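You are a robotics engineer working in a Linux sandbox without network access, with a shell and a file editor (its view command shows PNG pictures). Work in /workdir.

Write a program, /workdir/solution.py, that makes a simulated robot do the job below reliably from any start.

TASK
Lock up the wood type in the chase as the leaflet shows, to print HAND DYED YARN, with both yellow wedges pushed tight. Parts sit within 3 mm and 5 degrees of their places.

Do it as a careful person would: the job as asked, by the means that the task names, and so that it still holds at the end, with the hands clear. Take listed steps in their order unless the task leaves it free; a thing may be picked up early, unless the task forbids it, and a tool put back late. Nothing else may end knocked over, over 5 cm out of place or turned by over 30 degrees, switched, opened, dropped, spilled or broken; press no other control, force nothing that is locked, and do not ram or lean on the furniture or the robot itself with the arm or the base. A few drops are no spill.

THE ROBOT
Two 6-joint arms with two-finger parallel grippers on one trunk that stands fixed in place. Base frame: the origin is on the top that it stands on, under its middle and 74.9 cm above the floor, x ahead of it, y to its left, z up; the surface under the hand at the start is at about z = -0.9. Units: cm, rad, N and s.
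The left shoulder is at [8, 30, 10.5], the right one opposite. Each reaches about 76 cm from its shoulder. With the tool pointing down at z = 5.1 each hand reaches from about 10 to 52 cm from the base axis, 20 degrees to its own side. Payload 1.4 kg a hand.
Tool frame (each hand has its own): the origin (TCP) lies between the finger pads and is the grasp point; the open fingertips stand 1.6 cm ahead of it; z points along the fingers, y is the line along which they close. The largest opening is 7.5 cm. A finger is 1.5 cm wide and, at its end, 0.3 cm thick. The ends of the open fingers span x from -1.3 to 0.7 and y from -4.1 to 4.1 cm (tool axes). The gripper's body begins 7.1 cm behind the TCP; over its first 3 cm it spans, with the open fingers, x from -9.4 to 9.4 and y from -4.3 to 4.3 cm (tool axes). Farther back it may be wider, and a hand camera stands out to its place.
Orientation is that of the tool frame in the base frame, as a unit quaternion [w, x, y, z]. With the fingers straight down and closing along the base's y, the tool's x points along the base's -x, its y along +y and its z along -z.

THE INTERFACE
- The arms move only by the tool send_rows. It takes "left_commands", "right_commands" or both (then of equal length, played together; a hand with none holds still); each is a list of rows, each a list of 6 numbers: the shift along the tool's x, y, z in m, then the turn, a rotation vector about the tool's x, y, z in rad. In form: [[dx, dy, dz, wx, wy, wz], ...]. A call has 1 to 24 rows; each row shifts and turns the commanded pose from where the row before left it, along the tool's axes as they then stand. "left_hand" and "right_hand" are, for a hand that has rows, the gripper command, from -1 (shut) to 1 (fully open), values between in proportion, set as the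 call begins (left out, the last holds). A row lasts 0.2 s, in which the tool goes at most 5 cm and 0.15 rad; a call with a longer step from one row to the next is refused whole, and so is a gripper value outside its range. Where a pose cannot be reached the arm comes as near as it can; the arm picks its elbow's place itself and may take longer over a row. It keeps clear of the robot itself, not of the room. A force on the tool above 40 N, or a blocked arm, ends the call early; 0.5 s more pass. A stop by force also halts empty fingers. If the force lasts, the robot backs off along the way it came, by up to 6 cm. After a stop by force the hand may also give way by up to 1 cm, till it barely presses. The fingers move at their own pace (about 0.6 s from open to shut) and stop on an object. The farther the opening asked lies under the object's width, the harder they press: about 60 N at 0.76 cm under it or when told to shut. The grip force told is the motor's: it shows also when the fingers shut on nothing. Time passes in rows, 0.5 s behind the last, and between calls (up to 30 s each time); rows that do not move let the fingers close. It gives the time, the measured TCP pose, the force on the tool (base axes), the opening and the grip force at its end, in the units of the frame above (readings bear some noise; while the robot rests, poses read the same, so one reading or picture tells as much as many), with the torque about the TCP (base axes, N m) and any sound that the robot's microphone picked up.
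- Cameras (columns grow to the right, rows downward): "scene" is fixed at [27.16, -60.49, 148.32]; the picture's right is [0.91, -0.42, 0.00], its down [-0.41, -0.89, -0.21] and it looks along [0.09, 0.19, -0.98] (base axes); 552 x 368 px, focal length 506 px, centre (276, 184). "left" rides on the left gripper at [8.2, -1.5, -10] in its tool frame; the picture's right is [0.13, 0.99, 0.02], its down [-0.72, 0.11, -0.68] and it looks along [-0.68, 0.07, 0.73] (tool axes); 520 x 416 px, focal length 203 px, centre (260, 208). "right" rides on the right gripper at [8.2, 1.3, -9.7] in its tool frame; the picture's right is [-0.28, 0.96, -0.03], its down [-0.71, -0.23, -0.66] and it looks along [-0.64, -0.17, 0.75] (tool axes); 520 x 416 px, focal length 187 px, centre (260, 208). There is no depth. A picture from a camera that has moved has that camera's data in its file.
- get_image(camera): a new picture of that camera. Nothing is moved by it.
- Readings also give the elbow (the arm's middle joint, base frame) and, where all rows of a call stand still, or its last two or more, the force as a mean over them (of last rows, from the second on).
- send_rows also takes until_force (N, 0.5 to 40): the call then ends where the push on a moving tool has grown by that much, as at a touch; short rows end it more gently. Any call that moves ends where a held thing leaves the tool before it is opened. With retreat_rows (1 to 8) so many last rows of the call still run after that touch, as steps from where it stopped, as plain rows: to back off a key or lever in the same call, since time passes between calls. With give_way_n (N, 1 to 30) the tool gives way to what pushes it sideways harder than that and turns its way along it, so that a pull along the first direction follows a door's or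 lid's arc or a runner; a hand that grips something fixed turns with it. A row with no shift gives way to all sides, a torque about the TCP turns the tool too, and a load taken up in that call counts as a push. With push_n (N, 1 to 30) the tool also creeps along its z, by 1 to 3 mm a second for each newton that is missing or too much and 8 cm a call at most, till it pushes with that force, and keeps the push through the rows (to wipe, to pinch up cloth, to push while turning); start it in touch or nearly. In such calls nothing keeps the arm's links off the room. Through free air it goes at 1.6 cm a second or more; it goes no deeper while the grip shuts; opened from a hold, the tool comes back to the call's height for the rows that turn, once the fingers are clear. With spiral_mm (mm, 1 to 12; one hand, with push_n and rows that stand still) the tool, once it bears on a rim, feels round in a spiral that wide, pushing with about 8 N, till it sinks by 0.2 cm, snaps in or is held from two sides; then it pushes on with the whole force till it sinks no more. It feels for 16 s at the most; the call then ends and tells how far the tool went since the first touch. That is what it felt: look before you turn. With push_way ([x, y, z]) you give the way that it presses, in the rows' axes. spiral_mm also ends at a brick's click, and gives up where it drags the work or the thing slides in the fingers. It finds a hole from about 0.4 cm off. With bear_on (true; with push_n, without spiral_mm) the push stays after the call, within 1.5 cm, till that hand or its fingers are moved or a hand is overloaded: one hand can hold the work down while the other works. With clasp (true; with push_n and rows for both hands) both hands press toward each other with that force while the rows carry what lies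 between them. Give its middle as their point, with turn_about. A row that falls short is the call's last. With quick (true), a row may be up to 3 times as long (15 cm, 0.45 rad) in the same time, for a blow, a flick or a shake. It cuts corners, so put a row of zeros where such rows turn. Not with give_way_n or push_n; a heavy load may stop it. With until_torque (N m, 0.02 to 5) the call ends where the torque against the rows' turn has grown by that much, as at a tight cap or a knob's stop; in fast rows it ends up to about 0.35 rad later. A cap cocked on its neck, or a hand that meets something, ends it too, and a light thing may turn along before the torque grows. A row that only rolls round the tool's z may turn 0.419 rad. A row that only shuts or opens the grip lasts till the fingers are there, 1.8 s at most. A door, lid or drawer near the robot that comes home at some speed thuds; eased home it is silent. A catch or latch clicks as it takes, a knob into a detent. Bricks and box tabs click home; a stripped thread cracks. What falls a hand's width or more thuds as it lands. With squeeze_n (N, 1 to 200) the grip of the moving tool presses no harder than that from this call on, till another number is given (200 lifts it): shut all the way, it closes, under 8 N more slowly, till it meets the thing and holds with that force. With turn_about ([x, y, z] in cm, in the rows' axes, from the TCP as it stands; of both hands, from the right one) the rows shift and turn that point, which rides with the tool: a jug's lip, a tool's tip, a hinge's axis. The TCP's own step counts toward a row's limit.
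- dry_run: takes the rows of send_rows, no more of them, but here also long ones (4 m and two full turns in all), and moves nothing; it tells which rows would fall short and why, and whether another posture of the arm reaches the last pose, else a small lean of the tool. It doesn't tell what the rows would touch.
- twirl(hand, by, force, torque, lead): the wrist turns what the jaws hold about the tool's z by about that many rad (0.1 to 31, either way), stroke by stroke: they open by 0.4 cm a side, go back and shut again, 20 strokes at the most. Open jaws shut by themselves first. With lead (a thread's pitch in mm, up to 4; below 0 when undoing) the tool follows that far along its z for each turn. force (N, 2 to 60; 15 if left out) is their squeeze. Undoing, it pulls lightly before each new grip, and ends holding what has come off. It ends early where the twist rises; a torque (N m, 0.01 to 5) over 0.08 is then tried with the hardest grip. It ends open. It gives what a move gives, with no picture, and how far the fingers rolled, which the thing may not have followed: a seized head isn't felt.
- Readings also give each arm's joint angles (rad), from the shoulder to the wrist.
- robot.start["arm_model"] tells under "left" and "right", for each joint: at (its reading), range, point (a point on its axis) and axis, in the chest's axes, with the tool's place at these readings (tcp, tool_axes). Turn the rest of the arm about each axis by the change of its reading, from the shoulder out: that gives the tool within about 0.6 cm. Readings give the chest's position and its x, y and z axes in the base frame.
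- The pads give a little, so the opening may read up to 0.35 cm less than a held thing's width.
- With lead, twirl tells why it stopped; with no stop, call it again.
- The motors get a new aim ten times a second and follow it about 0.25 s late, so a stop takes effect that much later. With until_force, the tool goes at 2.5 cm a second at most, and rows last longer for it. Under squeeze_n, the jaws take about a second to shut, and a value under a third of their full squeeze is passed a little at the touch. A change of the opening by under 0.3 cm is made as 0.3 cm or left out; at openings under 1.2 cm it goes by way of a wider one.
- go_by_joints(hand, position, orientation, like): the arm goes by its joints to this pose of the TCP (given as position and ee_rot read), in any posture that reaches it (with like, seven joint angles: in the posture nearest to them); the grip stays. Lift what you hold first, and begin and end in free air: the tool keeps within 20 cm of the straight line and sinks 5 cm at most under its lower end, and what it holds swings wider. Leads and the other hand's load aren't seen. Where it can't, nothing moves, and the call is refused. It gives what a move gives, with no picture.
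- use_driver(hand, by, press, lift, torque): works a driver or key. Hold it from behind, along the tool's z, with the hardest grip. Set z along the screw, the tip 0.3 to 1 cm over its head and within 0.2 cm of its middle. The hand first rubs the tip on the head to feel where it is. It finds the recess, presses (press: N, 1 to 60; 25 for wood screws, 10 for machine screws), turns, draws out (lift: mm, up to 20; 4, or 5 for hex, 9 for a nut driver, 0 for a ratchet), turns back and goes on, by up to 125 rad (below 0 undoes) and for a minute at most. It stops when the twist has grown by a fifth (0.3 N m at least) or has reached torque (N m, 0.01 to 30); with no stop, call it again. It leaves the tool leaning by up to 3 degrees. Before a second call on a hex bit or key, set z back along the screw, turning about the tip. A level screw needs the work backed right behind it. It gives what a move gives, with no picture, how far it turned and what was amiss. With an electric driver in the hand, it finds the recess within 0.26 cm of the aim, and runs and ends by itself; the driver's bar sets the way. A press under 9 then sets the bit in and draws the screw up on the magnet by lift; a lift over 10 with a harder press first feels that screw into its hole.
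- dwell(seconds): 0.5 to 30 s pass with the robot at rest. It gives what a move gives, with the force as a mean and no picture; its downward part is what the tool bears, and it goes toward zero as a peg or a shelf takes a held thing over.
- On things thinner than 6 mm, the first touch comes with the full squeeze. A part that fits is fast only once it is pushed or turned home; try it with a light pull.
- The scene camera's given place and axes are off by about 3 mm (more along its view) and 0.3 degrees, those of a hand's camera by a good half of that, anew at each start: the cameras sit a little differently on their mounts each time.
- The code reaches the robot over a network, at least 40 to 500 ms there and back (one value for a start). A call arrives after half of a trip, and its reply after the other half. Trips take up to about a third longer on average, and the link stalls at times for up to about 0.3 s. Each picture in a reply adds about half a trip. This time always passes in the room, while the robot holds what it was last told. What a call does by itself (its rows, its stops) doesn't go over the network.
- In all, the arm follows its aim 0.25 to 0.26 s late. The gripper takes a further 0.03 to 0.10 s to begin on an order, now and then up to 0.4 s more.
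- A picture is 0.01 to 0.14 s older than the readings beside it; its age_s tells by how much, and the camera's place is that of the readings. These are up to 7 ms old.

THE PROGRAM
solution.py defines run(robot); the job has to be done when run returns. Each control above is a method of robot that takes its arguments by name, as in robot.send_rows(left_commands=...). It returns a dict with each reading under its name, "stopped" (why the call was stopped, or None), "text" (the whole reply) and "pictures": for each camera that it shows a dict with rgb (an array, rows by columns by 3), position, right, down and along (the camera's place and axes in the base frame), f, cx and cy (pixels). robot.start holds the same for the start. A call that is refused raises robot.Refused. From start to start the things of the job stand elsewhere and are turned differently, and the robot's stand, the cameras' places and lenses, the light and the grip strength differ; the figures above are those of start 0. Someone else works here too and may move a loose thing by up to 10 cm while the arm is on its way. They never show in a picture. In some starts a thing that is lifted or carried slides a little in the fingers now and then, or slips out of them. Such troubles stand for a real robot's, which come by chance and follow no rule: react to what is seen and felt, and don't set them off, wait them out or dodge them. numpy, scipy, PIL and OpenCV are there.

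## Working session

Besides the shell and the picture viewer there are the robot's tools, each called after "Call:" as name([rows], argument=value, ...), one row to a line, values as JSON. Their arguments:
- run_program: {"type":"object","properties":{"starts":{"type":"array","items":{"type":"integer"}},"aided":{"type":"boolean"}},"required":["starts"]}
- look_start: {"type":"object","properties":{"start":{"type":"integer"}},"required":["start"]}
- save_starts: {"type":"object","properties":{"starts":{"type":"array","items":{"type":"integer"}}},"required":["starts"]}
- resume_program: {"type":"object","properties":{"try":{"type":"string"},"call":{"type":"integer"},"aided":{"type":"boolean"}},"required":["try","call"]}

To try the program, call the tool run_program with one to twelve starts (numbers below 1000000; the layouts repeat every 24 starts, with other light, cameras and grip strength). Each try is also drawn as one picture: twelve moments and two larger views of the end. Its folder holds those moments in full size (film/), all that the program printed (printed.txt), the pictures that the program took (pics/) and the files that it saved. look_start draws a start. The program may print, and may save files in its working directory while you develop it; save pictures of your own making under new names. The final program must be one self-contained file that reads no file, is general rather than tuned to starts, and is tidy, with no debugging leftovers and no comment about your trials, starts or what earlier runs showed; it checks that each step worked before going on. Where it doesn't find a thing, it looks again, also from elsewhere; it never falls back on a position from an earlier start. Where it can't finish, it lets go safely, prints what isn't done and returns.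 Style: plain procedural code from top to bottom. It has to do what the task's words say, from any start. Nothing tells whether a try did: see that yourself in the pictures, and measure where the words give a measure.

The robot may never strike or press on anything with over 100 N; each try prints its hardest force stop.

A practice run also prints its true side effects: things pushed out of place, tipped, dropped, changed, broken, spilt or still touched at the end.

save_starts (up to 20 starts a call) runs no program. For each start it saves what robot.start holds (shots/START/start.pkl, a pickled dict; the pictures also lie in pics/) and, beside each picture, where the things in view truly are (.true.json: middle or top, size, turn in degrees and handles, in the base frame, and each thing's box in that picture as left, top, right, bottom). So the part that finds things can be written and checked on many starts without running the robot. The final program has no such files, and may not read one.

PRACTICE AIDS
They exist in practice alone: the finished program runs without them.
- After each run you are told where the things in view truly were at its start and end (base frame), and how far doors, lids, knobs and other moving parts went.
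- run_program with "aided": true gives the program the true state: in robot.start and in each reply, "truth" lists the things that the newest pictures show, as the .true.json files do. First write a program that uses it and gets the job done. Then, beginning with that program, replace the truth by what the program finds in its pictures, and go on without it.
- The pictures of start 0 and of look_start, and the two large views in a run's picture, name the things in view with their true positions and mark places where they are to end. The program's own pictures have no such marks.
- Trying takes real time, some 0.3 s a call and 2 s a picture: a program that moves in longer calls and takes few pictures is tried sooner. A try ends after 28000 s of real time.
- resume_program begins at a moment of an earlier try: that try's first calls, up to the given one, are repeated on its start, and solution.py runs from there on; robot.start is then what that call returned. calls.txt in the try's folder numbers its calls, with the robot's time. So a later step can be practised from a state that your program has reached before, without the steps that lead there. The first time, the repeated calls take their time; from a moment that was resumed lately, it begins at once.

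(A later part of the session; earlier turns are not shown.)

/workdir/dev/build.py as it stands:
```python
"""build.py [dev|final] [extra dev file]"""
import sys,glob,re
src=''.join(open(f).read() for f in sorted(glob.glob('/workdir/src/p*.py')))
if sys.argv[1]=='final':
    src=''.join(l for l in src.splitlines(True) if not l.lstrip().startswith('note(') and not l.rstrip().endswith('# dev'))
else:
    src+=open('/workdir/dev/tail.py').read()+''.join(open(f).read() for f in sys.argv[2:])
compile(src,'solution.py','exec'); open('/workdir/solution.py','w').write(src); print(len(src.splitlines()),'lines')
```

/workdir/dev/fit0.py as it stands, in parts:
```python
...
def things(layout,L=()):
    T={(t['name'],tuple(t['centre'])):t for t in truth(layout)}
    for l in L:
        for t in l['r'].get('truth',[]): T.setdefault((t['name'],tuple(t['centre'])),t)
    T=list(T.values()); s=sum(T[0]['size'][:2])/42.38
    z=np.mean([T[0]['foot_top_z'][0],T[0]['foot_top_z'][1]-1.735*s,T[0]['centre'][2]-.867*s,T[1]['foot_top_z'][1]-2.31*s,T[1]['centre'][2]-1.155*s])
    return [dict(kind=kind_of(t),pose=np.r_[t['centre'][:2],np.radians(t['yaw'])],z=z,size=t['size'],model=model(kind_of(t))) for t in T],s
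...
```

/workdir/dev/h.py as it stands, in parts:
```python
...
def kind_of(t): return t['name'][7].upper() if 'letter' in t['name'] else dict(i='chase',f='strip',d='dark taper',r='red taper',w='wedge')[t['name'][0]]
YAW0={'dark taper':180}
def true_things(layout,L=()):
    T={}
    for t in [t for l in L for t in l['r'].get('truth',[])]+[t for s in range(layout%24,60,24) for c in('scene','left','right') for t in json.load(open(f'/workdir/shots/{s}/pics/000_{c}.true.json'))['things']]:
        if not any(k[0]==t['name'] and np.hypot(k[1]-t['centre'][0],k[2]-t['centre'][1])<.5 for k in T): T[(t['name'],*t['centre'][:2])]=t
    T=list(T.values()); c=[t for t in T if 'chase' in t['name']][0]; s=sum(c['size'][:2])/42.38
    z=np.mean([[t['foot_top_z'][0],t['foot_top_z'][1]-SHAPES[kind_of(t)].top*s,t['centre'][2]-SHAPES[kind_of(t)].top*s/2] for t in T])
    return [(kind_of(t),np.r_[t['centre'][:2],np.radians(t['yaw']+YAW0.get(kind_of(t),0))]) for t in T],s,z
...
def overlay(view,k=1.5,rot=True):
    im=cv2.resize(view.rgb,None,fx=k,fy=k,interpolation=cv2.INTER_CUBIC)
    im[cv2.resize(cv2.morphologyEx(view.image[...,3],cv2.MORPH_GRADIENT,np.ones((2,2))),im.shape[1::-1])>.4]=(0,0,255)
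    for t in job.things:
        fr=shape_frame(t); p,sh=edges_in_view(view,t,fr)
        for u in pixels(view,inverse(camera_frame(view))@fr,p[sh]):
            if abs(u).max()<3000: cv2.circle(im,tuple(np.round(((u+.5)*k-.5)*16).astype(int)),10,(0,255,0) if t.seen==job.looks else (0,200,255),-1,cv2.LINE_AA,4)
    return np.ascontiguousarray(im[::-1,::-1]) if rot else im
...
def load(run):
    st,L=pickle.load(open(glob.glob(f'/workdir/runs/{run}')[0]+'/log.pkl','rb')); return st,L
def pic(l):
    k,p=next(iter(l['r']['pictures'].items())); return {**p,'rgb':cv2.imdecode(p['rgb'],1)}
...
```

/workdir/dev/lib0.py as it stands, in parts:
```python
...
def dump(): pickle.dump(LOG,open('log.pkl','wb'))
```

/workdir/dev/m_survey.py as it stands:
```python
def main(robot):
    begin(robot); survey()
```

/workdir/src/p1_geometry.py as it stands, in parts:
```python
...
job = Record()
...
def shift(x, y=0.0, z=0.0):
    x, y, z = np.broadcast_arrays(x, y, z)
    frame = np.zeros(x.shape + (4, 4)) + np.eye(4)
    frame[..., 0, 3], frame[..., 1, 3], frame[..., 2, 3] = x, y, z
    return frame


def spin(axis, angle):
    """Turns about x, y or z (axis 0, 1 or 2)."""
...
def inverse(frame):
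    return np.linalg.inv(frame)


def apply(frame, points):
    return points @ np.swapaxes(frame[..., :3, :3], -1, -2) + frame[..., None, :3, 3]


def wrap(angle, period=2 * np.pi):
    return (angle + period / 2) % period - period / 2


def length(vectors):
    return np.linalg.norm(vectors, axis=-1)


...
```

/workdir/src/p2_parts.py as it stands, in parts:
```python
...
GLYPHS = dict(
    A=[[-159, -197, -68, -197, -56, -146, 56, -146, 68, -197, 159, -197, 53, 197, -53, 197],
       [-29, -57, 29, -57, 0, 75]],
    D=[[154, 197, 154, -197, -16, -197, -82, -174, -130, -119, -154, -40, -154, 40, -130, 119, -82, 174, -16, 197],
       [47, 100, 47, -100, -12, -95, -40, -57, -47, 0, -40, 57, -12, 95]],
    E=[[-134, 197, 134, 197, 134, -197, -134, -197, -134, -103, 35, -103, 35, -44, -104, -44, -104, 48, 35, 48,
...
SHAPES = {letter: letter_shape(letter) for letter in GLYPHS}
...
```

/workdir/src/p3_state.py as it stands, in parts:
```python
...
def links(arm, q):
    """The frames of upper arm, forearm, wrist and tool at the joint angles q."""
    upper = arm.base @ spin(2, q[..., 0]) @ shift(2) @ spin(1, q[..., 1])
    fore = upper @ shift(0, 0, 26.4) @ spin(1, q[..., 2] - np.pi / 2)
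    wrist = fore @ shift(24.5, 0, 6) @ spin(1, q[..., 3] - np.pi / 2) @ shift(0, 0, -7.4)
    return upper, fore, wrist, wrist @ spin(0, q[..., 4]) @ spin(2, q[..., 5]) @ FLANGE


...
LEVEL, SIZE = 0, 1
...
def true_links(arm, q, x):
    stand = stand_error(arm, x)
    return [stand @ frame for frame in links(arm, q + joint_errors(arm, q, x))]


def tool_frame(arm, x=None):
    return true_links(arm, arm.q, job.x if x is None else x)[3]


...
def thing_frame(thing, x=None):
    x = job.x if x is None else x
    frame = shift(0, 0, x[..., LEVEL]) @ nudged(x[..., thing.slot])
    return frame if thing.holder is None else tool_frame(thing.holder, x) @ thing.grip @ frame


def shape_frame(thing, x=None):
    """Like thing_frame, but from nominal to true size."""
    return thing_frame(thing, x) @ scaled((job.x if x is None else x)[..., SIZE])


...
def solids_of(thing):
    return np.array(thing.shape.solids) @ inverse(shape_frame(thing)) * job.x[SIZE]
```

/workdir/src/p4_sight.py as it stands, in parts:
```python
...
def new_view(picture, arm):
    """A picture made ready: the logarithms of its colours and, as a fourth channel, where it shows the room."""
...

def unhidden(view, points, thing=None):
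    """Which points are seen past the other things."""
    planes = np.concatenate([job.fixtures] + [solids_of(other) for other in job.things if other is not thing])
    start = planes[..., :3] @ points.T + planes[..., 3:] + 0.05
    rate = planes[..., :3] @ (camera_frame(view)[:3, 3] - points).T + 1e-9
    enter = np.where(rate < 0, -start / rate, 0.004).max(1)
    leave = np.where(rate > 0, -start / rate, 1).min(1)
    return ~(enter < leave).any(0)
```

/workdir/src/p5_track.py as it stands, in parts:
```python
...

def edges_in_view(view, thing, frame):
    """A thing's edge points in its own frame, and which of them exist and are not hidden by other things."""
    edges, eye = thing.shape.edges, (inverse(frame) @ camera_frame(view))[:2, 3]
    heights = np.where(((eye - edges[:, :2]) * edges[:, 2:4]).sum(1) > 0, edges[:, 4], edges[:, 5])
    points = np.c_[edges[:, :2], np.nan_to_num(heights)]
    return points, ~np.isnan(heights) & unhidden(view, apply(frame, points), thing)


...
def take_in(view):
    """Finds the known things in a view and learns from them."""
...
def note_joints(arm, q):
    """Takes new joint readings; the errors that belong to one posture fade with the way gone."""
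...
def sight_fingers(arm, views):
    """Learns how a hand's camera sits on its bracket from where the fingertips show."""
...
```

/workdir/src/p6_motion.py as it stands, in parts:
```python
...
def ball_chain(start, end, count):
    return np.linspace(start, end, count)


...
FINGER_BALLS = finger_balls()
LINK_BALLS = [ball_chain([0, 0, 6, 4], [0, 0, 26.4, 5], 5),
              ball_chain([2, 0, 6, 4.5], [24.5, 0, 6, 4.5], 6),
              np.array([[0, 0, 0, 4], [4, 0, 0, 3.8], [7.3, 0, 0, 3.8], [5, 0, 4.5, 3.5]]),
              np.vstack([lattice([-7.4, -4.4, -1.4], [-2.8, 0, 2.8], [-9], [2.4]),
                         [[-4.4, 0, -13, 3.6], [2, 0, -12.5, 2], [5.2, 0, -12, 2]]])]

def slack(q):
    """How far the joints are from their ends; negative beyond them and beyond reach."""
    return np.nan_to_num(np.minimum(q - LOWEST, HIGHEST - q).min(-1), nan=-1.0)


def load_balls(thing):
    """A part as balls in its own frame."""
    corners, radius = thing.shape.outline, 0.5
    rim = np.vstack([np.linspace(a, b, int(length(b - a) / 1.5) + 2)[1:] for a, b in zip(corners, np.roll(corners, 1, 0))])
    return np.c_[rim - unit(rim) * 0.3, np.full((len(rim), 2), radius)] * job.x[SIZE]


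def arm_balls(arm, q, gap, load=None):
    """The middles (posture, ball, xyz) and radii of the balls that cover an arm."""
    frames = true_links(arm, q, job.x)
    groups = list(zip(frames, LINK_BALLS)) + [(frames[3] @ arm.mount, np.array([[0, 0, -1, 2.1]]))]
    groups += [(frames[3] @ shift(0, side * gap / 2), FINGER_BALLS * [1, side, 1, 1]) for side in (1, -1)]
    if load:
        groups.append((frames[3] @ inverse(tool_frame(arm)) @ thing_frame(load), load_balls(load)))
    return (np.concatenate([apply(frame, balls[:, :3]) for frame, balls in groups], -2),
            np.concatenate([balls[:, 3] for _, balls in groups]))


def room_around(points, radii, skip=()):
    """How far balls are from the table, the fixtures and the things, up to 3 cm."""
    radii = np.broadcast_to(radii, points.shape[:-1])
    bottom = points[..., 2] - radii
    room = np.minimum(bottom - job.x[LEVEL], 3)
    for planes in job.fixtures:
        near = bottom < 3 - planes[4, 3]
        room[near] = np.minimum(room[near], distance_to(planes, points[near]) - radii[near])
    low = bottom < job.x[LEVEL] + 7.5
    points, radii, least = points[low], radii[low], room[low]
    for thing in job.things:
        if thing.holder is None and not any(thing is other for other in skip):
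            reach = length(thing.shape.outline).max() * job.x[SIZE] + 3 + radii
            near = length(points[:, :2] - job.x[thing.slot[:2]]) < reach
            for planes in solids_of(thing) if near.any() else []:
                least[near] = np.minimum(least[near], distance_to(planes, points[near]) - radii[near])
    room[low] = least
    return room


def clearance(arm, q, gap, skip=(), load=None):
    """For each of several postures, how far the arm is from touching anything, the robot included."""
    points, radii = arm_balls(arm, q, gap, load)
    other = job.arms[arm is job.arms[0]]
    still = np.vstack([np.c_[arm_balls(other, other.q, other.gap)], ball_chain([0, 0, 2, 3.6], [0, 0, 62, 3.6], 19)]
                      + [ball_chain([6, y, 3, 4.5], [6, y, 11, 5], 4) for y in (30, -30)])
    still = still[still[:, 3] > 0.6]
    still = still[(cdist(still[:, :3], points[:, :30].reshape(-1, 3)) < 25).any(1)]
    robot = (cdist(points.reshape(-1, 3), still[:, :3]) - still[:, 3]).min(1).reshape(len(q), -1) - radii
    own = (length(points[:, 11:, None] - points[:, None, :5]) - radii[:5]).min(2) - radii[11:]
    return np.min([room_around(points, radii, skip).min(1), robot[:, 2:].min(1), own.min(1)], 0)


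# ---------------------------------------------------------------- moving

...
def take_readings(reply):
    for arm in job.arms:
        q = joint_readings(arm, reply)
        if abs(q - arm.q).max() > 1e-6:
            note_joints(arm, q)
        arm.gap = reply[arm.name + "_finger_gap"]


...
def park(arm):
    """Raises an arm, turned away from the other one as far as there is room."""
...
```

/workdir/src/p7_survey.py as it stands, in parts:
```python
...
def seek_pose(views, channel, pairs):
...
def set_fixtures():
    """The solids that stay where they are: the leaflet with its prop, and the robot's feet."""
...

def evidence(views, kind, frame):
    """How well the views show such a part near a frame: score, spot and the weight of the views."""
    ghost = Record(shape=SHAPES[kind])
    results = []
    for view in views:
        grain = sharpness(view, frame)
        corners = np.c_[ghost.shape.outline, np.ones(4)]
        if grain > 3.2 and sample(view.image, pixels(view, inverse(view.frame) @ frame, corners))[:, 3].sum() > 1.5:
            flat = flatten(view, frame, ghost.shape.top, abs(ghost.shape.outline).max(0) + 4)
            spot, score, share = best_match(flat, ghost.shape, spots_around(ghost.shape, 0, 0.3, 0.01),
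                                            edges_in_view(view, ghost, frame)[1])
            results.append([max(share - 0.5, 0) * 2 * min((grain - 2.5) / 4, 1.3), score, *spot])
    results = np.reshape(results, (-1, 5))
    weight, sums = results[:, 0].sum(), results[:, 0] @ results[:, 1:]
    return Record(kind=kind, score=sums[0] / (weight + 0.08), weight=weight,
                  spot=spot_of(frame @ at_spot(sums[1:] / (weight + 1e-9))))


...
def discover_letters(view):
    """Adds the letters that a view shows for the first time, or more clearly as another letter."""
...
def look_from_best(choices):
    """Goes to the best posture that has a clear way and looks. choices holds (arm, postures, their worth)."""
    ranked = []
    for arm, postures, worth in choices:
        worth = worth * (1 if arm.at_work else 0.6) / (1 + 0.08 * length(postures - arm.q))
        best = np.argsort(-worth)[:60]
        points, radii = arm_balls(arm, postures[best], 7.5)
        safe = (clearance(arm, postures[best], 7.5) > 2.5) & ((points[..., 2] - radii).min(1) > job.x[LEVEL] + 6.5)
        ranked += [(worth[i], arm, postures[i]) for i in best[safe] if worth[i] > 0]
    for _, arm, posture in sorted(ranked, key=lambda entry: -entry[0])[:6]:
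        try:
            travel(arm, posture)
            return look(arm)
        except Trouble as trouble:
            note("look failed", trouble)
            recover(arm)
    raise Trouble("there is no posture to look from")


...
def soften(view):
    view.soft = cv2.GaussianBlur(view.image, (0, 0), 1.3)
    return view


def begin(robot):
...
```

```bash
cd /workdir && cat > dev/d1.py <<'E'
exec(open('dev/h.py').read())
import re,collections
D,qs=pickle.load(open('runs/015_start12/dry.pkl','rb')); begin(Record(start=load('015_start12')[0]))
B=[];OK=[]
for name,Q,t in D:
    arm=job.arms[name=='right']; m=re.search(r"\(row (\d+): the arm would meet the robot's body; short by ([\d.]+)",t)
    if 'every row' in t: OK.append((arm,Q[-1]))
    if m and int(m[1])>9:
        i=int(m[1])-1; f=min(float(m[2])/.7,1.3); B.append((arm,Q[i]+(Q[i-1]-Q[i])*f))
E
cat > /tmp/a.py <<'E'
exec(open('dev/d1.py').read())
print(len(B),len(OK)); G=collections.defaultdict(list)
for arm,q in B:
    p,r=arm_balls(arm,q,7.5); best=[]
    for nm,S in (('pole',ball_chain([0,0,2,3.6],[0,0,62,3.6],40)),('own',ball_chain([6,30*arm.side,3,4.5],[6,30*arm.side,11,5],8)),('oth',ball_chain([6,-30*arm.side,3,4.5],[6,-30*arm.side,11,5],8))):
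        d=(cdist(p,S[:,:3])-S[:,3]).min(1)-r; d[:2]=99; best.append((d.min(),nm,d.argmin()))
    d,nm,i=min(best); part=['upper','fore','wrist','body','top','cam','finger'][np.searchsorted([5,11,15,24,27,28],i,'right')]
    G[nm,part].append((d,p[i,2]))
for k,v in sorted(G.items()): v=np.array(v); print(k,len(v),np.percentile(v[:,0],[0,20,50,80,100]))
import matplotlib
E
python /tmp/a.py 2>&1 | tail -22
```

```text
265 67
('oth', 'body') 2 [1.22 1.4  1.65 1.91 2.08]
('oth', 'cam') 3 [0.5  0.89 1.48 2.8  3.67]
('oth', 'finger') 10 [-0.4   1.01  2.04  4.6   5.61]
('oth', 'wrist') 1 [1.4 1.4 1.4 1.4 1.4]
('own', 'body') 11 [0.25 0.61 2.31 3.77 5.06]
('own', 'cam') 73 [-0.86  0.71  1.31  2.41  6.26]
('own', 'finger') 61 [0.29 1.65 2.43 4.71 6.67]
('own', 'fore') 1 [-0.16 -0.16 -0.16 -0.16 -0.16]
('own', 'top') 9 [-0.11  0.26  1.04  2.59  5.38]
('own', 'upper') 11 [5.23 5.34 5.86 6.25 6.87]
('own', 'wrist') 10 [0.28 0.59 1.36 2.71 5.34]
('pole', 'body') 4 [-0.75 -0.27  0.1   0.7   1.54]
('pole', 'cam') 9 [-0.64 -0.55  0.07  1.26  3.43]
('pole', 'finger') 30 [-0.88  0.73  1.6   2.15  2.7 ]
('pole', 'fore') 26 [-1.27  0.55  1.03  2.32  4.42]
('pole', 'top') 2 [-0.18  0.21  0.79  1.37  1.76]
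('pole', 'wrist') 2 [0.6  1.54 2.97 4.39 5.34]
Traceback (most recent call last):
  File "/tmp/a.py", line 10, in <module>
    import matplotlib
ModuleNotFoundError: No module named 'matplotlib'
```

```bash
cd /workdir && cat > /tmp/a.py <<'E'
exec(open('dev/d1.py').read())
from scipy.optimize import least_squares
P=np.array([arm_balls(a,q,7.5)[0]*[1,a.side,1] for a,q in B+OK]); r=arm_balls(*B[0],7.5)[1]; part=np.searchsorted([5,11,15,24,27,28],np.arange(len(r)),'right'); n=len(B)
def box(c,h): d=abs(P-c)-h; return length(np.maximum(d,0))+np.minimum(d.max(-1),0)
def cyl(c,R,top): d=np.stack([length(P[...,:2]-c)-R,P[...,2]-top],-1); return length(np.maximum(d,0))+np.minimum(d.max(-1),0)
def dist(v):
    m=np.r_[v[:6],0][part]+r
    S=[np.minimum(cyl([v[6],30],v[7],v[8]),cyl([v[6],-30],v[7],v[8])),np.minimum(box([v[9],30,0],v[10:13]),box([v[9],-30,0],v[10:13])),cyl([0,0],v[13],70),cyl([0,0],v[14],v[15])]
    d=np.array(S)-m; d[:,:,:2]=99; return d
def res(v): d=dist(v).min((0,2)); return np.r_[d[:n],np.minimum(d[n:],0),.05*(v-v0)]
v0=np.array([0,0,0,0,0,0,6,6,15,6,5.5,12,4,5,7,4.]); v=least_squares(res,v0,loss='soft_l1',f_scale=.3).x; print(v)
d=dist(v)[:,:n]; e=d.min((0,2)); print(np.percentile(e,[0,5,20,50,80,90,95,100]),np.bincount(d.min(2).argmin(0)))
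for i in np.argsort(-e)[:26]: j=d[:,i].min(0).argmin(); print('%.1f'%e[i],d[:,i].min(1).argmin(),j,P[i,j],B[i][0].name[0],B[i][1],links(*B[i])[3][:3,3])
E
python /tmp/a.py 2>&1 | tail -32
```

```text
[ 0.    0.5  -1.5  -4.93 -3.44 -0.85  6.34  6.4  14.25  5.69  4.44 10.73  5.54  1.76  5.43  6.74]
[-2.75 -1.22 -0.55  0.03  0.57  0.79  0.94  1.48] [106 107   2  50]
1.5 1 109 [ 7.83 43.22  2.8 ] r [-1.9  -0.29  2.74  0.49  0.61 -0.76] [ 12.44 -48.41   1.2 ]
1.5 1 109 [ 4.73 43.19  4.71] l [ 1.57 -0.49  2.68  0.61  0.11 -0.88] [ 0.97 48.11  1.2 ]
1.3 0 65 [13.54 34.87  4.18] l [ 0.51 -0.81  2.83  0.8  -0.07  1.65] [22.16 32.79  1.2 ]
1.3 3 109 [ 5.96 -4.87  3.42] r [ 1.48  0.22  2.18  0.23 -0.13 -1.74] [ 7.8  11.38  1.2 ]
1.2 1 64 [  7.85 -17.11   4.1 ] r [ 1.48  0.71  1.37  0.85 -0.3   0.77] [17.78 14.33  1.2 ]
1.1 1 68 [ 8.79 42.88  3.5 ] l [ 1.69 -0.55  2.79  0.49 -0.32  0.98] [12.55 48.47  1.2 ]
1.1 3 64 [ 6.01 -4.57  4.41] r [ 1.5   0.43  1.81  0.79 -0.19  1.33] [15.93  7.    1.2 ]
1.1 1 64 [  6.63 -17.19   5.42] r [ 1.47  0.69  1.38  0.85 -0.17  0.74] [16.09 14.5   1.2 ]
1.0 3 109 [6.6  3.45 4.1 ] l [-1.42  0.39  1.93  1.18  0.25  0.61] [10.83  8.39  1.2 ]
1.0 1 104 [ 7.17 17.53  5.97] l [-1.27 -0.19  2.46  0.93 -0.24 -0.89] [ 9.94 15.01  1.2 ]
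1.0 3 65 [7.37 0.78 3.34] r [ 1.43  0.41  1.92  1.15 -0.18  0.09] [12.48 -8.32  1.2 ]
1.0 1 63 [ 6.69 42.5   5.66] l [ 1.25 -0.22  2.49  0.94  0.48  1.28] [ 7.45 46.54  1.2 ]
0.9 3 68 [7.12 1.95 4.05] r [ 1.48  0.28  2.03  1.09 -0.39 -0.98] [10.89 -7.28  1.2 ]
0.9 3 109 [ 7.24 -1.43  3.86] r [ 1.48  0.14  2.22  0.37 -0.27 -1.77] [9.89 7.48 1.2 ]
0.9 1 104 [ 6.79 42.47  5.2 ] r [-1.8  -0.01  2.42  0.97  0.23 -0.93] [  9.71 -45.97   1.2 ]
0.9 1 109 [ 5.06 42.63  5.89] r [-1.86 -0.21  2.52  0.84  0.18 -0.97] [  7.64 -47.32   1.2 ]
0.9 1 104 [ 7.25 17.74  6.28] l [-1.15 -0.19  2.46  0.96 -0.38 -0.96] [ 9.49 15.21  1.24]
0.9 3 59 [5.7  4.09 7.35] r [1.29 0.34 1.95 1.13 0.38 0.95] [ 9.91 -6.22  1.2 ]
0.9 1 67 [ 0.78 42.56  5.47] l [ 1.67 -0.58  2.73  0.63  0.45  1.35] [ 0.73 48.67  1.2 ]
0.9 0 13 [ 13.26 -26.14  17.03] r [ 1.44  0.95  0.96  1.13 -0.26  1.32] [20.7  18.44  1.2 ]
0.9 1 106 [ 11.97 -20.24   5.84] l [-1.4   0.87  1.04  1.1   0.21 -0.19] [ 17.89 -14.67   1.2 ]
0.9 3 64 [ 4.98 -2.05  8.6 ] r [1.41 0.16 2.04 0.72 0.07 1.03] [13.99  1.81  2.83]
0.9 3 105 [5.54 4.73 3.52] l [-1.5  -0.01  2.4   0.44  0.2  -1.37] [15.44  1.36  1.2 ]
0.8 1 27 [12.21 21.62  4.15] l [-1.38 -0.56  2.78  0.3  -0.18 -0.53] [9.41 7.92 1.2 ]
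0.8 1 68 [ 11.67 -21.2    6.52] r [ 1.38  0.63  1.52  0.42 -0.18 -0.57] [16.35 20.43  1.2 ]
0.8 0 68 [12.23 35.72  6.58] l [ 0.62 -0.51  2.63  0.94  0.18  1.01] [16.77 36.75  1.19]
```

```bash
cd /workdir && cat > /tmp/a.py <<'E'
exec(open('dev/d1.py').read())
from scipy.optimize import least_squares
P=np.array([arm_balls(a,q,7.5)[0]*[1,a.side,1] for a,q in B+OK]); r=arm_balls(*B[0],7.5)[1]; part=np.searchsorted([5,11,15,24,27,28],np.arange(len(r)),'right'); n=len(B)
def box(c,h): d=abs(P-c)-h; return length(np.maximum(d,0))+np.minimum(d.max(-1),0)
def dist(v):
    m=np.r_[0,v[0],v[1],0,0,v[2],0][part]+r
    S=[np.minimum(*[box([v[3],y,0],v[4:7])-v[7] for y in(30,-30)]),np.minimum(*[box([v[8],y,0],v[9:12])-v[12] for y in (30,-30)]),box([0,0,0],[0,0,70])-v[13],box([0,0,0],[0,0,v[14]])-v[15]]
    d=np.array(S)-m; d[:,:,:2]=99; return d
def res(v): d=dist(v).min((0,2)); return np.r_[d[:n],np.minimum(d[n:],0),.05*(v-v0)]
v0=np.array([0,0,0, 6,1,1,10,4.5, 6,1,8,2,3, 4,3,6.]); v=least_squares(res,v0,loss='soft_l1',f_scale=.3,bounds=(np.r_[-1,-1,-1,[-.001]*13],99)).x; print(v)
d=dist(v)[:,:n]; e=d.min((0,2)); print(np.percentile(e,[0,5,20,50,80,90,95,100]),np.bincount(d.min(2).argmin(0)))
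j=d.min(0).argmin(1)
for k in np.unique(j): print(k,(j==k).sum(),'%.1f %.1f'%(np.median(e[j==k]),e[j==k].max()),end=' | ')
E
python /tmp/a.py 2>&1 | tail -32
```

```text
[ 0.19 -0.91 -0.78  6.1   2.21  1.33 11.99  3.89  6.    1.03  7.44  3.73  3.96  2.01  4.27  5.48]
[-3.32 -1.15 -0.52  0.05  0.53  0.71  0.84  1.96] [ 81 132   2  50]
8 1 0.1 0.1 | 10 2 -0.3 0.5 | 11 3 -0.1 -0.0 | 13 1 0.5 0.5 | 15 1 0.1 0.1 | 16 1 0.4 0.4 | 17 2 -1.1 -0.4 | 18 1 -0.9 -0.9 | 21 6 0.3 0.9 | 23 3 -0.2 -0.0 | 24 1 -0.4 -0.4 | 26 7 -0.5 0.4 | 27 50 0.0 2.0 | 28 5 -0.2 0.2 | 30 14 -0.3 0.5 | 38 1 0.3 0.3 | 48 1 -0.5 -0.5 | 49 4 0.0 0.3 | 54 2 -0.1 -0.1 | 55 1 0.7 0.7 | 56 1 0.1 0.1 | 57 1 0.3 0.3 | 58 8 0.0 0.3 | 59 5 0.2 1.1 | 61 1 -0.4 -0.4 | 62 1 0.8 0.8 | 63 4 0.6 0.7 | 64 22 0.2 1.8 | 65 3 0.6 0.9 | 66 4 0.3 0.6 | 67 2 0.4 0.6 | 68 7 0.8 0.9 | 69 3 0.3 0.6 | 70 1 0.0 0.0 | 71 29 -0.7 0.7 | 74 1 0.6 0.6 | 75 1 -0.9 -0.9 | 79 3 0.1 0.1 | 84 2 -0.2 -0.1 | 90 1 -0.2 -0.2 | 95 6 0.1 0.2 | 96 2 -0.3 -0.2 | 99 9 0.3 0.5 | 100 2 -0.3 -0.2 | 104 6 0.1 0.3 | 105 16 0.0 0.8 | 106 1 1.2 1.2 | 107 1 -0.0 -0.0 | 108 2 0.5 0.7 | 109 13 0.6 1.0 | 
```

```bash
cd /workdir && python - <<'E'
p='/workdir/src/p6_motion.py'; s=open(p).read()
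a=s.index("def arm_balls("); b=s.index("def room_around(")
s=s[:a]+'''def arm_balls(arm, frames, gap, load=None):
    """The middles (posture, ball, xyz) and radii of the balls that cover an arm with the given links."""
    groups = list(zip(frames, LINK_BALLS)) + [(frames[3] @ arm.mount, np.array([[0, 0, -1, 2.1]]))]
    groups += [(frames[3] @ shift(0, side * gap / 2), FINGER_BALLS * [1, side, 1, 1]) for side in (1, -1)]
    if load:
        groups.append((frames[3] @ inverse(tool_frame(arm)) @ thing_frame(load), load_balls(load)))
    return (np.concatenate([apply(frame, balls[:, :3]) for frame, balls in groups], -2),
            np.concatenate([balls[:, 3] for _, balls in groups]))


'''+s[b:]
a=s.index("def clearance("); b=s.index("# ---------------------------------------------------------------- moving")
s=s[:a]+'''def self_clearance(arm, q, gap):
    """For each of several postures, how far the arm is from where the robot would stop it to spare itself."""
    points, radii = arm_balls(arm, links(arm, q), gap)
    other = other_arm(arm)
    still = np.c_[arm_balls(other, links(other, other.q), other.gap)][:28]
    room = (cdist(points.reshape(-1, 3), still[:, :3]) - still[:, 3]).min(1).reshape(len(q), -1) - 1
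    for middle, half, rounding in ROBOT_BOXES:
        room = np.minimum(room, length(np.maximum(abs(points - middle) - half, 0)) - rounding)
    own = (length(points[:, 11:, None] - points[:, None, :5]) - radii[:5]).min(2) - radii[11:]
    return np.minimum((room - radii)[:, 2:].min(1), own.min(1))


def clearance(arm, q, gap, skip=(), load=None):
    """For each of several postures, how far the arm is from touching anything."""
    points, radii = arm_balls(arm, true_links(arm, q, job.x), gap, load)
    return np.minimum(room_around(points, radii, skip).min(1), 2 * self_clearance(arm, q, gap))


'''+s[b:]
s=s.replace('''def slack(q):''','''ROBOT_BOXES = [([0, 0, 0], [0, 0, 70], 3.8), ([0, 0, 0], [0, 0, 4.3], 6.2)] + [
    ([6, y, 0], half, 4.65) for y in (30, -30) for half in ([2.2, 1.3, 12], [1, 7.5, 3.8])]


def other_arm(arm):
    return job.arms[arm is job.arms[0]]


def slack(q):''').replace("2]]])]\n\n\nROBOT","2]]])]\nROBOT")
s=s.replace("    other = job.arms[arm is job.arms[0]]\n    if other.at_work:\n        park(other)","    if other_arm(arm).at_work:\n        park(other_arm(arm))")
open(p,'w').write(s)
p='/workdir/src/p7_survey.py'; s=open(p).read()
s=s.replace("arm_balls(arm, postures[best], 7.5)","arm_balls(arm, true_links(arm, postures[best], job.x), 7.5)")
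open(p,'w').write(s)
p='/workdir/src/p1_geometry.py'; s=open(p).read()
s=s.replace("return np.linalg.norm(vectors, axis=-1)",'return np.sqrt(np.einsum("...i,...i", vectors, vectors))')
open(p,'w').write(s)
E
cat >> dev/h.py <<'E'
def truths(L,upto=None):
    """latest true spot of everything, from an aided log"""
    T=[]
    for l in L[:upto]:
        for t in l.get('r',{}).get('truth',[]):
            k=kind_of(t); sp=np.r_[t['centre'][:2],np.radians(t['yaw']+YAW0.get(k,0))]
            if not any(k==a and length((sp-b)[:2])<.3 for a,b in T): T.append((k,sp))
    return T
def logged_views(L):
    for l in L:
        if 'r' not in l: continue
        if l['name']!='get_image':
            if 'right_joint angles' in l['r']: take_readings(l['r'])
        elif l['kw']['camera']!='scene': yield new_view(pic(l),job.arms[l['kw']['camera']=='right'])
def nearest(T,kind,spot):
    k,sp=min(T,key=lambda t:length((t[1]-spot)[:2])); d=spot-sp; d[2]=np.degrees(wrap(d[2],SHAPES[k].period)); return k,d
E
cat > dev/s1.py <<'E'
exec(open('dev/h.py').read())
for run in sys.argv[1:]:
    st,L=load(run); begin(Record(start=st)); 
    scenes=[soften(new_view(p,None)) for p in (st['pictures']['scene'],pic([l for l in L if l['kw'].get('camera')=='scene'][0]))]
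    job.leaflet=seek_pose(scenes,2,leaflet_pairs); set_fixtures(); chase=job.chase_pose=seek_pose(scenes[1:],0,chase_pairs); job.x[SIZE],job.cov[SIZE,SIZE]=chase[3]-.02,.02**2
    job.views=[]; job.scenes=scenes
    for v in logged_views(L): take_in(v); discover_letters(v); job.views.append(v)
    job.T=truths(L); job.robot=None; job.true=true_things(int(run.split('start')[1]),L)[1:]
    pickle.dump(job,open(f'/tmp/j_{run}.pkl','wb')); print(run,''.join(sorted(t.kind for t in job.things)))
E
python dev/s1.py 014_start0 014_start2 & python dev/s1.py 014_start7 015_start12; wait
cat > dev/s2.py <<'E'
exec(open('dev/h.py').read())
for run in sys.argv[1:]:
    vars(job).update(vars(pickle.load(open(f'/tmp/j_{run}.pkl','rb')))); views=job.views; t0=time.time()
    arm=views[0].arm; b=job.x[arm.bracket].copy(); x0=job.x[:2].copy()
    for a in job.arms: sight_fingers(a,[v for v in views if v.arm is a]+[a.lens])
    for v in views: note_joints(v.arm,v.q); v.frame=None; take_in(v)
    print(run,'bracket',b[[0,1,3]],job.x[arm.bracket][[0,1,3]],x0,job.x[:2],np.array(job.true[::-1]),job.x[arm.stand])
    for t in job.things:
        F=sorted([evidence(views,k,shape_frame(t)@spin(2,a)) for k in GLYPHS for a in np.arange(0,SHAPES[k].period-.1,np.pi/2)],key=lambda f:-f.score)
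        print(' ',t.kind,t.misses,*nearest(job.T,t.kind,job.x[t.slot[:3]]),'w%.1f'%F[0].weight,*['%s%.2f'%(f.kind,f.score) for f in F[:3]])
    print(time.time()-t0)
E
python dev/s2.py 014_start0 014_start2 >/tmp/o1 & python dev/s2.py 014_start7 015_start12 >/tmp/o2; wait; cat /tmp/o1 /tmp/o2
```

```text
014_start7 AADDDEHHNORSYY
015_start12 AADDDEHNNORSY
014_start0 AADDEHNNRSYY
014_start2 AADDEHNNOORYYYY
014_start0 bracket [-0.09 -0.   -0.14] [-0.08 -0.03 -0.12] [-0.7  1. ] [-0.72  1.  ] [-0.88  1.  ] [-0.26 -0.08  0.    0.18 -0.   -0.01]
  H 0 H [0.86 0.13 0.44] w0.5 H0.70 N0.60 Y0.54
  A 0 A [ 0.79  0.05 -0.01] w0.2 A0.58 H0.41 D0.41
  A 0 A [0.86 0.19 0.13] w1.0 A0.70 Y0.62 E0.45
  Y 0 Y [0.8  0.05 0.56] w0.8 Y0.78 A0.47 H0.46
  S 0 H [ -5.22   1.74 -56.26] w0.7 S0.62 S0.60 R0.55
  N 0 N [ 0.86  0.22 -0.08] w1.1 D0.48 Y0.47 A0.46
  D 0 D [0.88 0.04 0.37] w0.3 D0.64 O0.59 D0.57
  R 0 R [0.83 0.04 0.18] w1.8 E0.51 E0.50 S0.50
  E 0 E [ 1.1  -0.08  0.32] w0.9 E0.78 D0.61 R0.60
  D 0 D [ 0.82  0.07 -0.1 ] w0.2 D0.57 O0.55 O0.55
  N 0 N [ 0.83  0.01 -0.18] w0.5 N0.60 H0.51 Y0.50
  Y 0 Y [1.02 0.19 0.66] w0.1 Y0.50 A0.42 R0.36
7.373926639556885
014_start2 bracket [ 0.13  0.11 -0.37] [ 0.14  0.09 -0.25] [-0.5  1. ] [-0.57  1.  ] [-0.77  1.01] [ 0.24 -0.14  0.    0.08  0.   -0.01]
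  Y 0 Y [-0.93  0.11  1.04] w0.6 Y0.70 A0.50 R0.34
  D 0 D [-0.95  0.09  1.28] w0.3 O0.58 O0.50 D0.49
  O 0 D [ -0.97   0.06 178.75] w0.3 D0.64 D0.53 O0.53
  N 0 N [-0.85  0.15  0.28] w0.2 H0.52 A0.46 Y0.45
  E 0 E [-1.01  0.06  0.53] w1.7 R0.43 R0.43 D0.42
  R 0 R [-0.8   0.07  0.11] w0.9 D0.50 Y0.45 H0.44
  H 0 H [-0.69  0.07  0.27] w0.3 H0.60 N0.48 Y0.48
  Y 0 Y [-1.01 -0.03  0.24] w1.2 Y0.60 A0.43 N0.42
  O 0 D [   9.56    4.97 -171.75] w0.4 D0.60 D0.58 O0.55
  N 0 N [-0.91  0.19 -0.18] w0.3 N0.59 H0.57 Y0.53
  A 0 A [-0.86  0.25  0.66] w0.5 H0.49 N0.47 A0.47
  A 0 A [-1.    0.16  0.51] w0.5 Y0.56 D0.45 N0.43
  Y 0 Y [ -2.12  -7.5  174.19] w1.3 Y0.37 A0.34 Y0.34
  Y 0 Y [-1.01 -0.1   1.02] w0.8 Y0.34 S0.29 O0.25
  D 0 D [-0.88 -0.16  0.16] w0.9 D0.55 D0.52 O0.49
9.039191246032715
014_start7 bracket [ 0.1   0.1  -0.13] [ 0.11  0.1  -0.11] [-0.31  1.02] [-0.33  1.03] [-0.01  1.02] [ 0.11  0.13  0.   -0.07 -0.   -0.01]
  N 0 N [ 0.57 -0.14 -0.31] w1.3 D0.49 A0.48 H0.48
  H 0 H [ 0.58 -0.06  0.01] w0.4 Y0.48 D0.46 D0.43
  Y 0 Y [ 0.57 -0.    0.12] w0.1 Y0.44 A0.32 Y0.31
  O 0 R [ 2.53  6.92 24.38] w0.5 O0.61 D0.49 O0.40
  S 1 N [-7.62  1.09 23.94] w1.7 D0.43 D0.42 Y0.39
  H 0 N [0.5  0.01 0.37] w0.6 N0.64 H0.56 D0.49
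  R 0 R [ 0.51 -0.06  0.6 ] w0.5 A0.48 Y0.47 A0.46
  D 0 D [ 0.6  -0.05 -0.53] w0.3 O0.51 D0.51 D0.50
  A 0 A [ 0.49 -0.1   0.29] w0.4 A0.49 Y0.44 E0.39
  D 0 D [0.42 0.08 1.19] w0.3 D0.63 O0.52 O0.51
  Y 0 Y [ 0.41 -0.17  0.98] w0.2 Y0.52 A0.42 R0.41
  A 0 A [0.39 0.01 0.42] w0.2 Y0.44 A0.42 N0.37
  D 0 D [ 0.58 -0.05  0.93] w0.1 D0.44 O0.43 D0.42
  E 0 E [ 0.53 -0.09 -0.27] w0.3 E0.48 D0.46 D0.46
8.045520067214966
015_start12 bracket [ 0.07 -0.11  0.09] [ 0.1  -0.14  0.22] [-0.42  1.04] [-0.49  1.04] [-0.12  1.03] [ 0.    0.04  0.    0.03  0.   -0.01]
  D 0 D [0.37 0.04 0.82] w0.4 D0.70 D0.65 O0.61
  A 0 A [ 0.29 -0.02  0.63] w0.2 Y0.43 D0.40 R0.38
  D 0 D [ 0.25 -0.08  0.78] w0.5 D0.70 O0.67 D0.55
  O 0 Y [ -4.01   6.47 -42.74] w0.3 O0.58 O0.53 D0.52
  H 0 H [ 0.35 -0.22 -0.29] w0.5 H0.70 N0.57 Y0.51
  R 0 R [ 0.21 -0.13 -0.05] w0.7 R0.72 R0.60 E0.59
  S 0 A [ -7.14   0.03 104.43] w0.3 S0.58 D0.50 D0.48
  A 0 A [ 0.29 -0.11  0.02] w0.5 A0.60 Y0.58 D0.44
  E 0 E [ 0.24 -0.2  -0.54] w0.5 E0.66 D0.57 E0.56
  D 0 D [0.61 0.17 0.11] w0.2 O0.52 D0.46 O0.42
  N 0 N [ 0.22 -0.29 -0.87] w0.4 O0.51 E0.48 D0.48
  Y 0 Y [ 0.21 -0.19  0.09] w0.3 Y0.61 H0.42 E0.39
  N 0 N [ 0.48  0.3  -0.09] w0.2 H0.51 D0.40 O0.30
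7.595315217971802
```

```bash
cd /workdir && python - <<'E'
p='/workdir/src/p4_sight.py'; s=open(p).read()
s=s.replace('''def unhidden(view, points, thing=None):
    """Which points are seen past the other things."""
    planes = np.concatenate([job.fixtures] + [solids_of(other) for other in job.things if other is not thing])''','''def unhidden(view, points, but=None):
    """Which points are seen past the fixtures and the things, but for one."""
    planes = np.concatenate([job.fixtures] + [solids_of(thing) for thing in job.things if thing is not but])''')
open(p,'w').write(s)
p='/workdir/src/p5_track.py'; s=open(p).read()
s=s.replace('''def edges_in_view(view, thing, frame):
    """A thing's edge points in its own frame, and which of them exist and are not hidden by other things."""
    edges, eye = thing.shape.edges,''','''def edges_in_view(view, shape, frame, thing=None):
    """A shape's edge points in its own frame, and which of them exist and are not hidden by other things."""
    edges, eye = shape.edges,''').replace("edges_in_view(view, thing, frame)","edges_in_view(view, thing.shape, frame, thing)")
open(p,'w').write(s)
p='/workdir/src/p7_survey.py'; s=open(p).read()
s=s.replace("def evidence(views, kind, frame):","def evidence(views, kind, frame, thing=None):").replace("    ghost = Record(shape=SHAPES[kind])\n    results = []","    shape, results = SHAPES[kind], []").replace("edges_in_view(view, ghost, frame)","edges_in_view(view, shape, frame, thing)").replace("ghost.shape","shape")
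open(p,'w').write(s)
E
sed -i 's/edges_in_view(view,t,fr)/edges_in_view(view,t.shape,fr,t)/' dev/h.py
sed -i "s/\*nearest(job.T,t.kind,job.x\[t.slot\[:3\]\])/(lambda k,d:k+'%.0f'%d[2] if length(d[:2])<2 else '-')(*nearest(job.T,t.kind,job.x[t.slot[:3]]))/; s/for f in F\[:3\]\])/for f in F[:3]],end=' |')/; /'bracket'/d" dev/s2.py
python dev/s2.py 014_start0 014_start2 >/tmp/o1 & python dev/s2.py 014_start7 015_start12 >/tmp/o2; wait; cat /tmp/o1 /tmp/o2 | sed 's/0\././g'
```

```text
  H 0 H0 w.5 H.70 N.60 Y.54 |  A 0 A-0 w.2 A.58 H.41 D.41 |  A 0 A0 w1.0 A.70 Y.62 E.45 |  Y 0 Y1 w.8 Y.78 A.47 H.46 |  S 0 - w.7 S.62 S.60 R.55 |  N 0 N-0 w1.1 D.48 Y.47 A.46 |  D 0 D0 w.3 D.64 O.59 D.57 |  R 0 R0 w1.8 E.51 E.50 S.50 |  E 0 E0 w.9 E.78 D.61 R.60 |  D 0 D-0 w.2 D.57 O.55 O.55 |  N 0 N-0 w.5 N.60 H.51 Y.50 |  Y 0 Y1 w.1 Y.50 A.42 R.36 |7.081062316894531
  Y 0 Y1 w.6 Y.70 A.50 R.34 |  D 0 D1 w.3 O.58 O.50 D.49 |  O 0 D179 w.3 D.64 D.53 O.53 |  N 0 N0 w.2 H.52 A.46 Y.45 |  E 0 E1 w1.7 R.43 R.43 D.42 |  R 0 R0 w.9 D.50 Y.45 H.44 |  H 0 H0 w.3 H.60 N.48 Y.48 |  Y 0 Y0 w1.2 Y.60 A.43 N.42 |  O 0 - w.4 D.60 D.58 O.55 |  N 0 N-0 w.3 N.59 H.57 Y.53 |  A 0 A1 w.5 H.49 N.47 A.47 |  A 0 A1 w.5 Y.56 D.45 N.43 |  Y 0 - w1.3 Y.37 A.34 Y.34 |  Y 0 Y1 w.8 Y.34 S.29 O.25 |  D 0 D0 w.9 D.55 D.52 O.49 |8.387056589126587
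  N 0 N-0 w1.3 D.49 A.48 H.48 |  H 0 H0 w.4 Y.48 D.46 D.43 |  Y 0 Y0 w.1 Y.44 A.32 Y.31 |  O 0 - w.5 O.61 D.49 O.40 |  S 1 - w1.7 D.43 D.42 Y.39 |  H 0 N0 w.6 N.64 H.56 D.49 |  R 0 R1 w.5 A.48 Y.47 A.46 |  D 0 D-1 w.3 O.51 D.51 D.50 |  A 0 A0 w.4 A.49 Y.44 E.39 |  D 0 D1 w.3 D.63 O.52 O.51 |  Y 0 Y1 w.2 Y.52 A.42 R.41 |  A 0 A0 w.2 Y.44 A.42 N.37 |  D 0 D1 w.1 D.44 O.43 D.42 |  E 0 E-0 w.3 E.48 D.46 D.46 |7.832080841064453
  D 0 D1 w.4 D.70 D.65 O.61 |  A 0 A1 w.2 Y.43 D.40 R.38 |  D 0 D1 w.5 D.70 O.67 D.55 |  O 0 - w.3 O.58 O.53 D.52 |  H 0 H-0 w.5 H.70 N.57 Y.51 |  R 0 R-0 w.7 R.72 R.60 E.59 |  S 0 - w.3 S.58 D.50 D.48 |  A 0 A0 w.5 A.60 Y.58 D.44 |  E 0 E-1 w.5 E.66 D.57 E.56 |  D 0 D0 w.2 O.52 D.46 O.42 |  N 0 N-1 w.4 O.51 E.48 D.48 |  Y 0 Y0 w.3 Y.61 H.42 E.39 |  N 0 N-0 w.2 H.51 D.40 O.30 |7.122985601425171
```

```bash
cd /workdir && sed -i 's/@spin(2,a))/@spin(2,a),t)/' dev/s2.py
python dev/s2.py 014_start0 014_start2 >/tmp/o1 & python dev/s2.py 014_start7 015_start12 >/tmp/o2; wait; cat /tmp/o1 /tmp/o2 | sed 's/0\././g'
```

```text
  H 0 H0 w4.3 H.83 N.70 Y.58 |  A 0 A-0 w3.0 A.73 Y.59 E.45 |  A 0 A0 w4.5 A.72 Y.62 R.41 |  Y 0 Y1 w3.0 Y.84 H.50 A.50 |  S 0 - w4.5 S.64 S.64 R.58 |  N 0 N-0 w3.2 N.78 H.69 Y.59 |  D 0 D0 w4.3 D.88 O.79 D.68 |  R 0 R0 w4.8 R.85 E.59 R.58 |  E 0 E0 w2.7 E.85 R.62 E.61 |  D 0 D-0 w2.8 D.86 O.77 D.64 |  N 0 N-0 w2.7 N.71 H.63 Y.58 |  Y 0 Y1 w2.0 Y.84 A.53 N.52 |6.915152311325073
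  Y 0 Y1 w4.4 Y.83 A.51 N.45 |  D 0 D1 w5.5 D.86 O.79 D.68 |  O 0 D179 w4.3 D.86 O.79 D.68 |  N 0 N0 w3.3 N.77 H.69 Y.63 |  E 0 E1 w3.5 E.78 R.57 E.52 |  R 0 R0 w2.8 R.83 R.56 Y.56 |  H 0 H0 w4.4 H.82 N.71 Y.61 |  Y 0 Y0 w4.0 Y.39 N.28 A.23 |  O 0 - w4.1 O.87 D.72 D.69 |  N 0 N-0 w2.8 N.79 H.70 Y.63 |  A 0 A1 w4.5 A.74 Y.62 N.45 |  A 0 A1 w4.0 A.76 Y.63 R.42 |  Y 0 - w5.4 Y.32 A.29 Y.28 |  Y 0 Y1 w2.9 Y.34 Y.20 A.20 |  D 0 D0 w2.6 D.57 O.53 D.48 |8.190745115280151
  N 0 N-0 w4.0 N.74 H.67 Y.57 |  H 0 H0 w3.4 H.82 N.70 Y.59 |  Y 0 Y0 w4.7 Y.75 A.50 N.43 |  O 0 - w4.4 O.76 D.62 D.57 |  S 1 - w4.9 S.49 S.49 O.42 |  H 0 N0 w4.0 N.69 H.66 Y.56 |  R 0 R1 w4.6 R.54 Y.45 A.43 |  D 0 D-1 w4.2 D.77 O.69 D.60 |  A 0 A0 w5.8 A.65 Y.57 E.42 |  D 0 D1 w2.8 D.86 O.76 D.65 |  Y 0 Y1 w2.4 Y.74 A.51 H.48 |  A 0 A0 w3.1 A.64 Y.56 N.43 |  D 0 D1 w1.0 D.82 O.75 D.66 |  E 0 E-0 w3.7 E.61 D.46 R.46 |7.691163063049316
  D 0 D1 w3.0 D.89 O.79 D.71 |  A 0 A1 w3.7 A.75 Y.58 N.44 |  D 0 D1 w3.7 D.86 O.78 D.68 |  O 0 - w3.6 O.82 D.75 D.74 |  H 0 H-0 w4.7 H.85 N.71 Y.61 |  R 0 R-0 w3.6 R.84 E.58 R.58 |  S 0 - w4.2 S.74 S.73 R.57 |  A 0 A0 w4.5 A.71 Y.62 N.43 |  E 0 E-1 w4.7 E.74 R.55 R.55 |  D 0 D0 w1.4 D.85 O.76 D.70 |  N 0 N-1 w1.9 N.76 H.67 Y.59 |  Y 0 Y0 w2.9 Y.82 H.50 A.49 |  N 0 N-0 w.6 N.68 H.61 Y.54 |6.982949495315552
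```

```bash
cd /workdir && python dev/build.py dev dev/m_survey.py
```

```text
1189 lines
```

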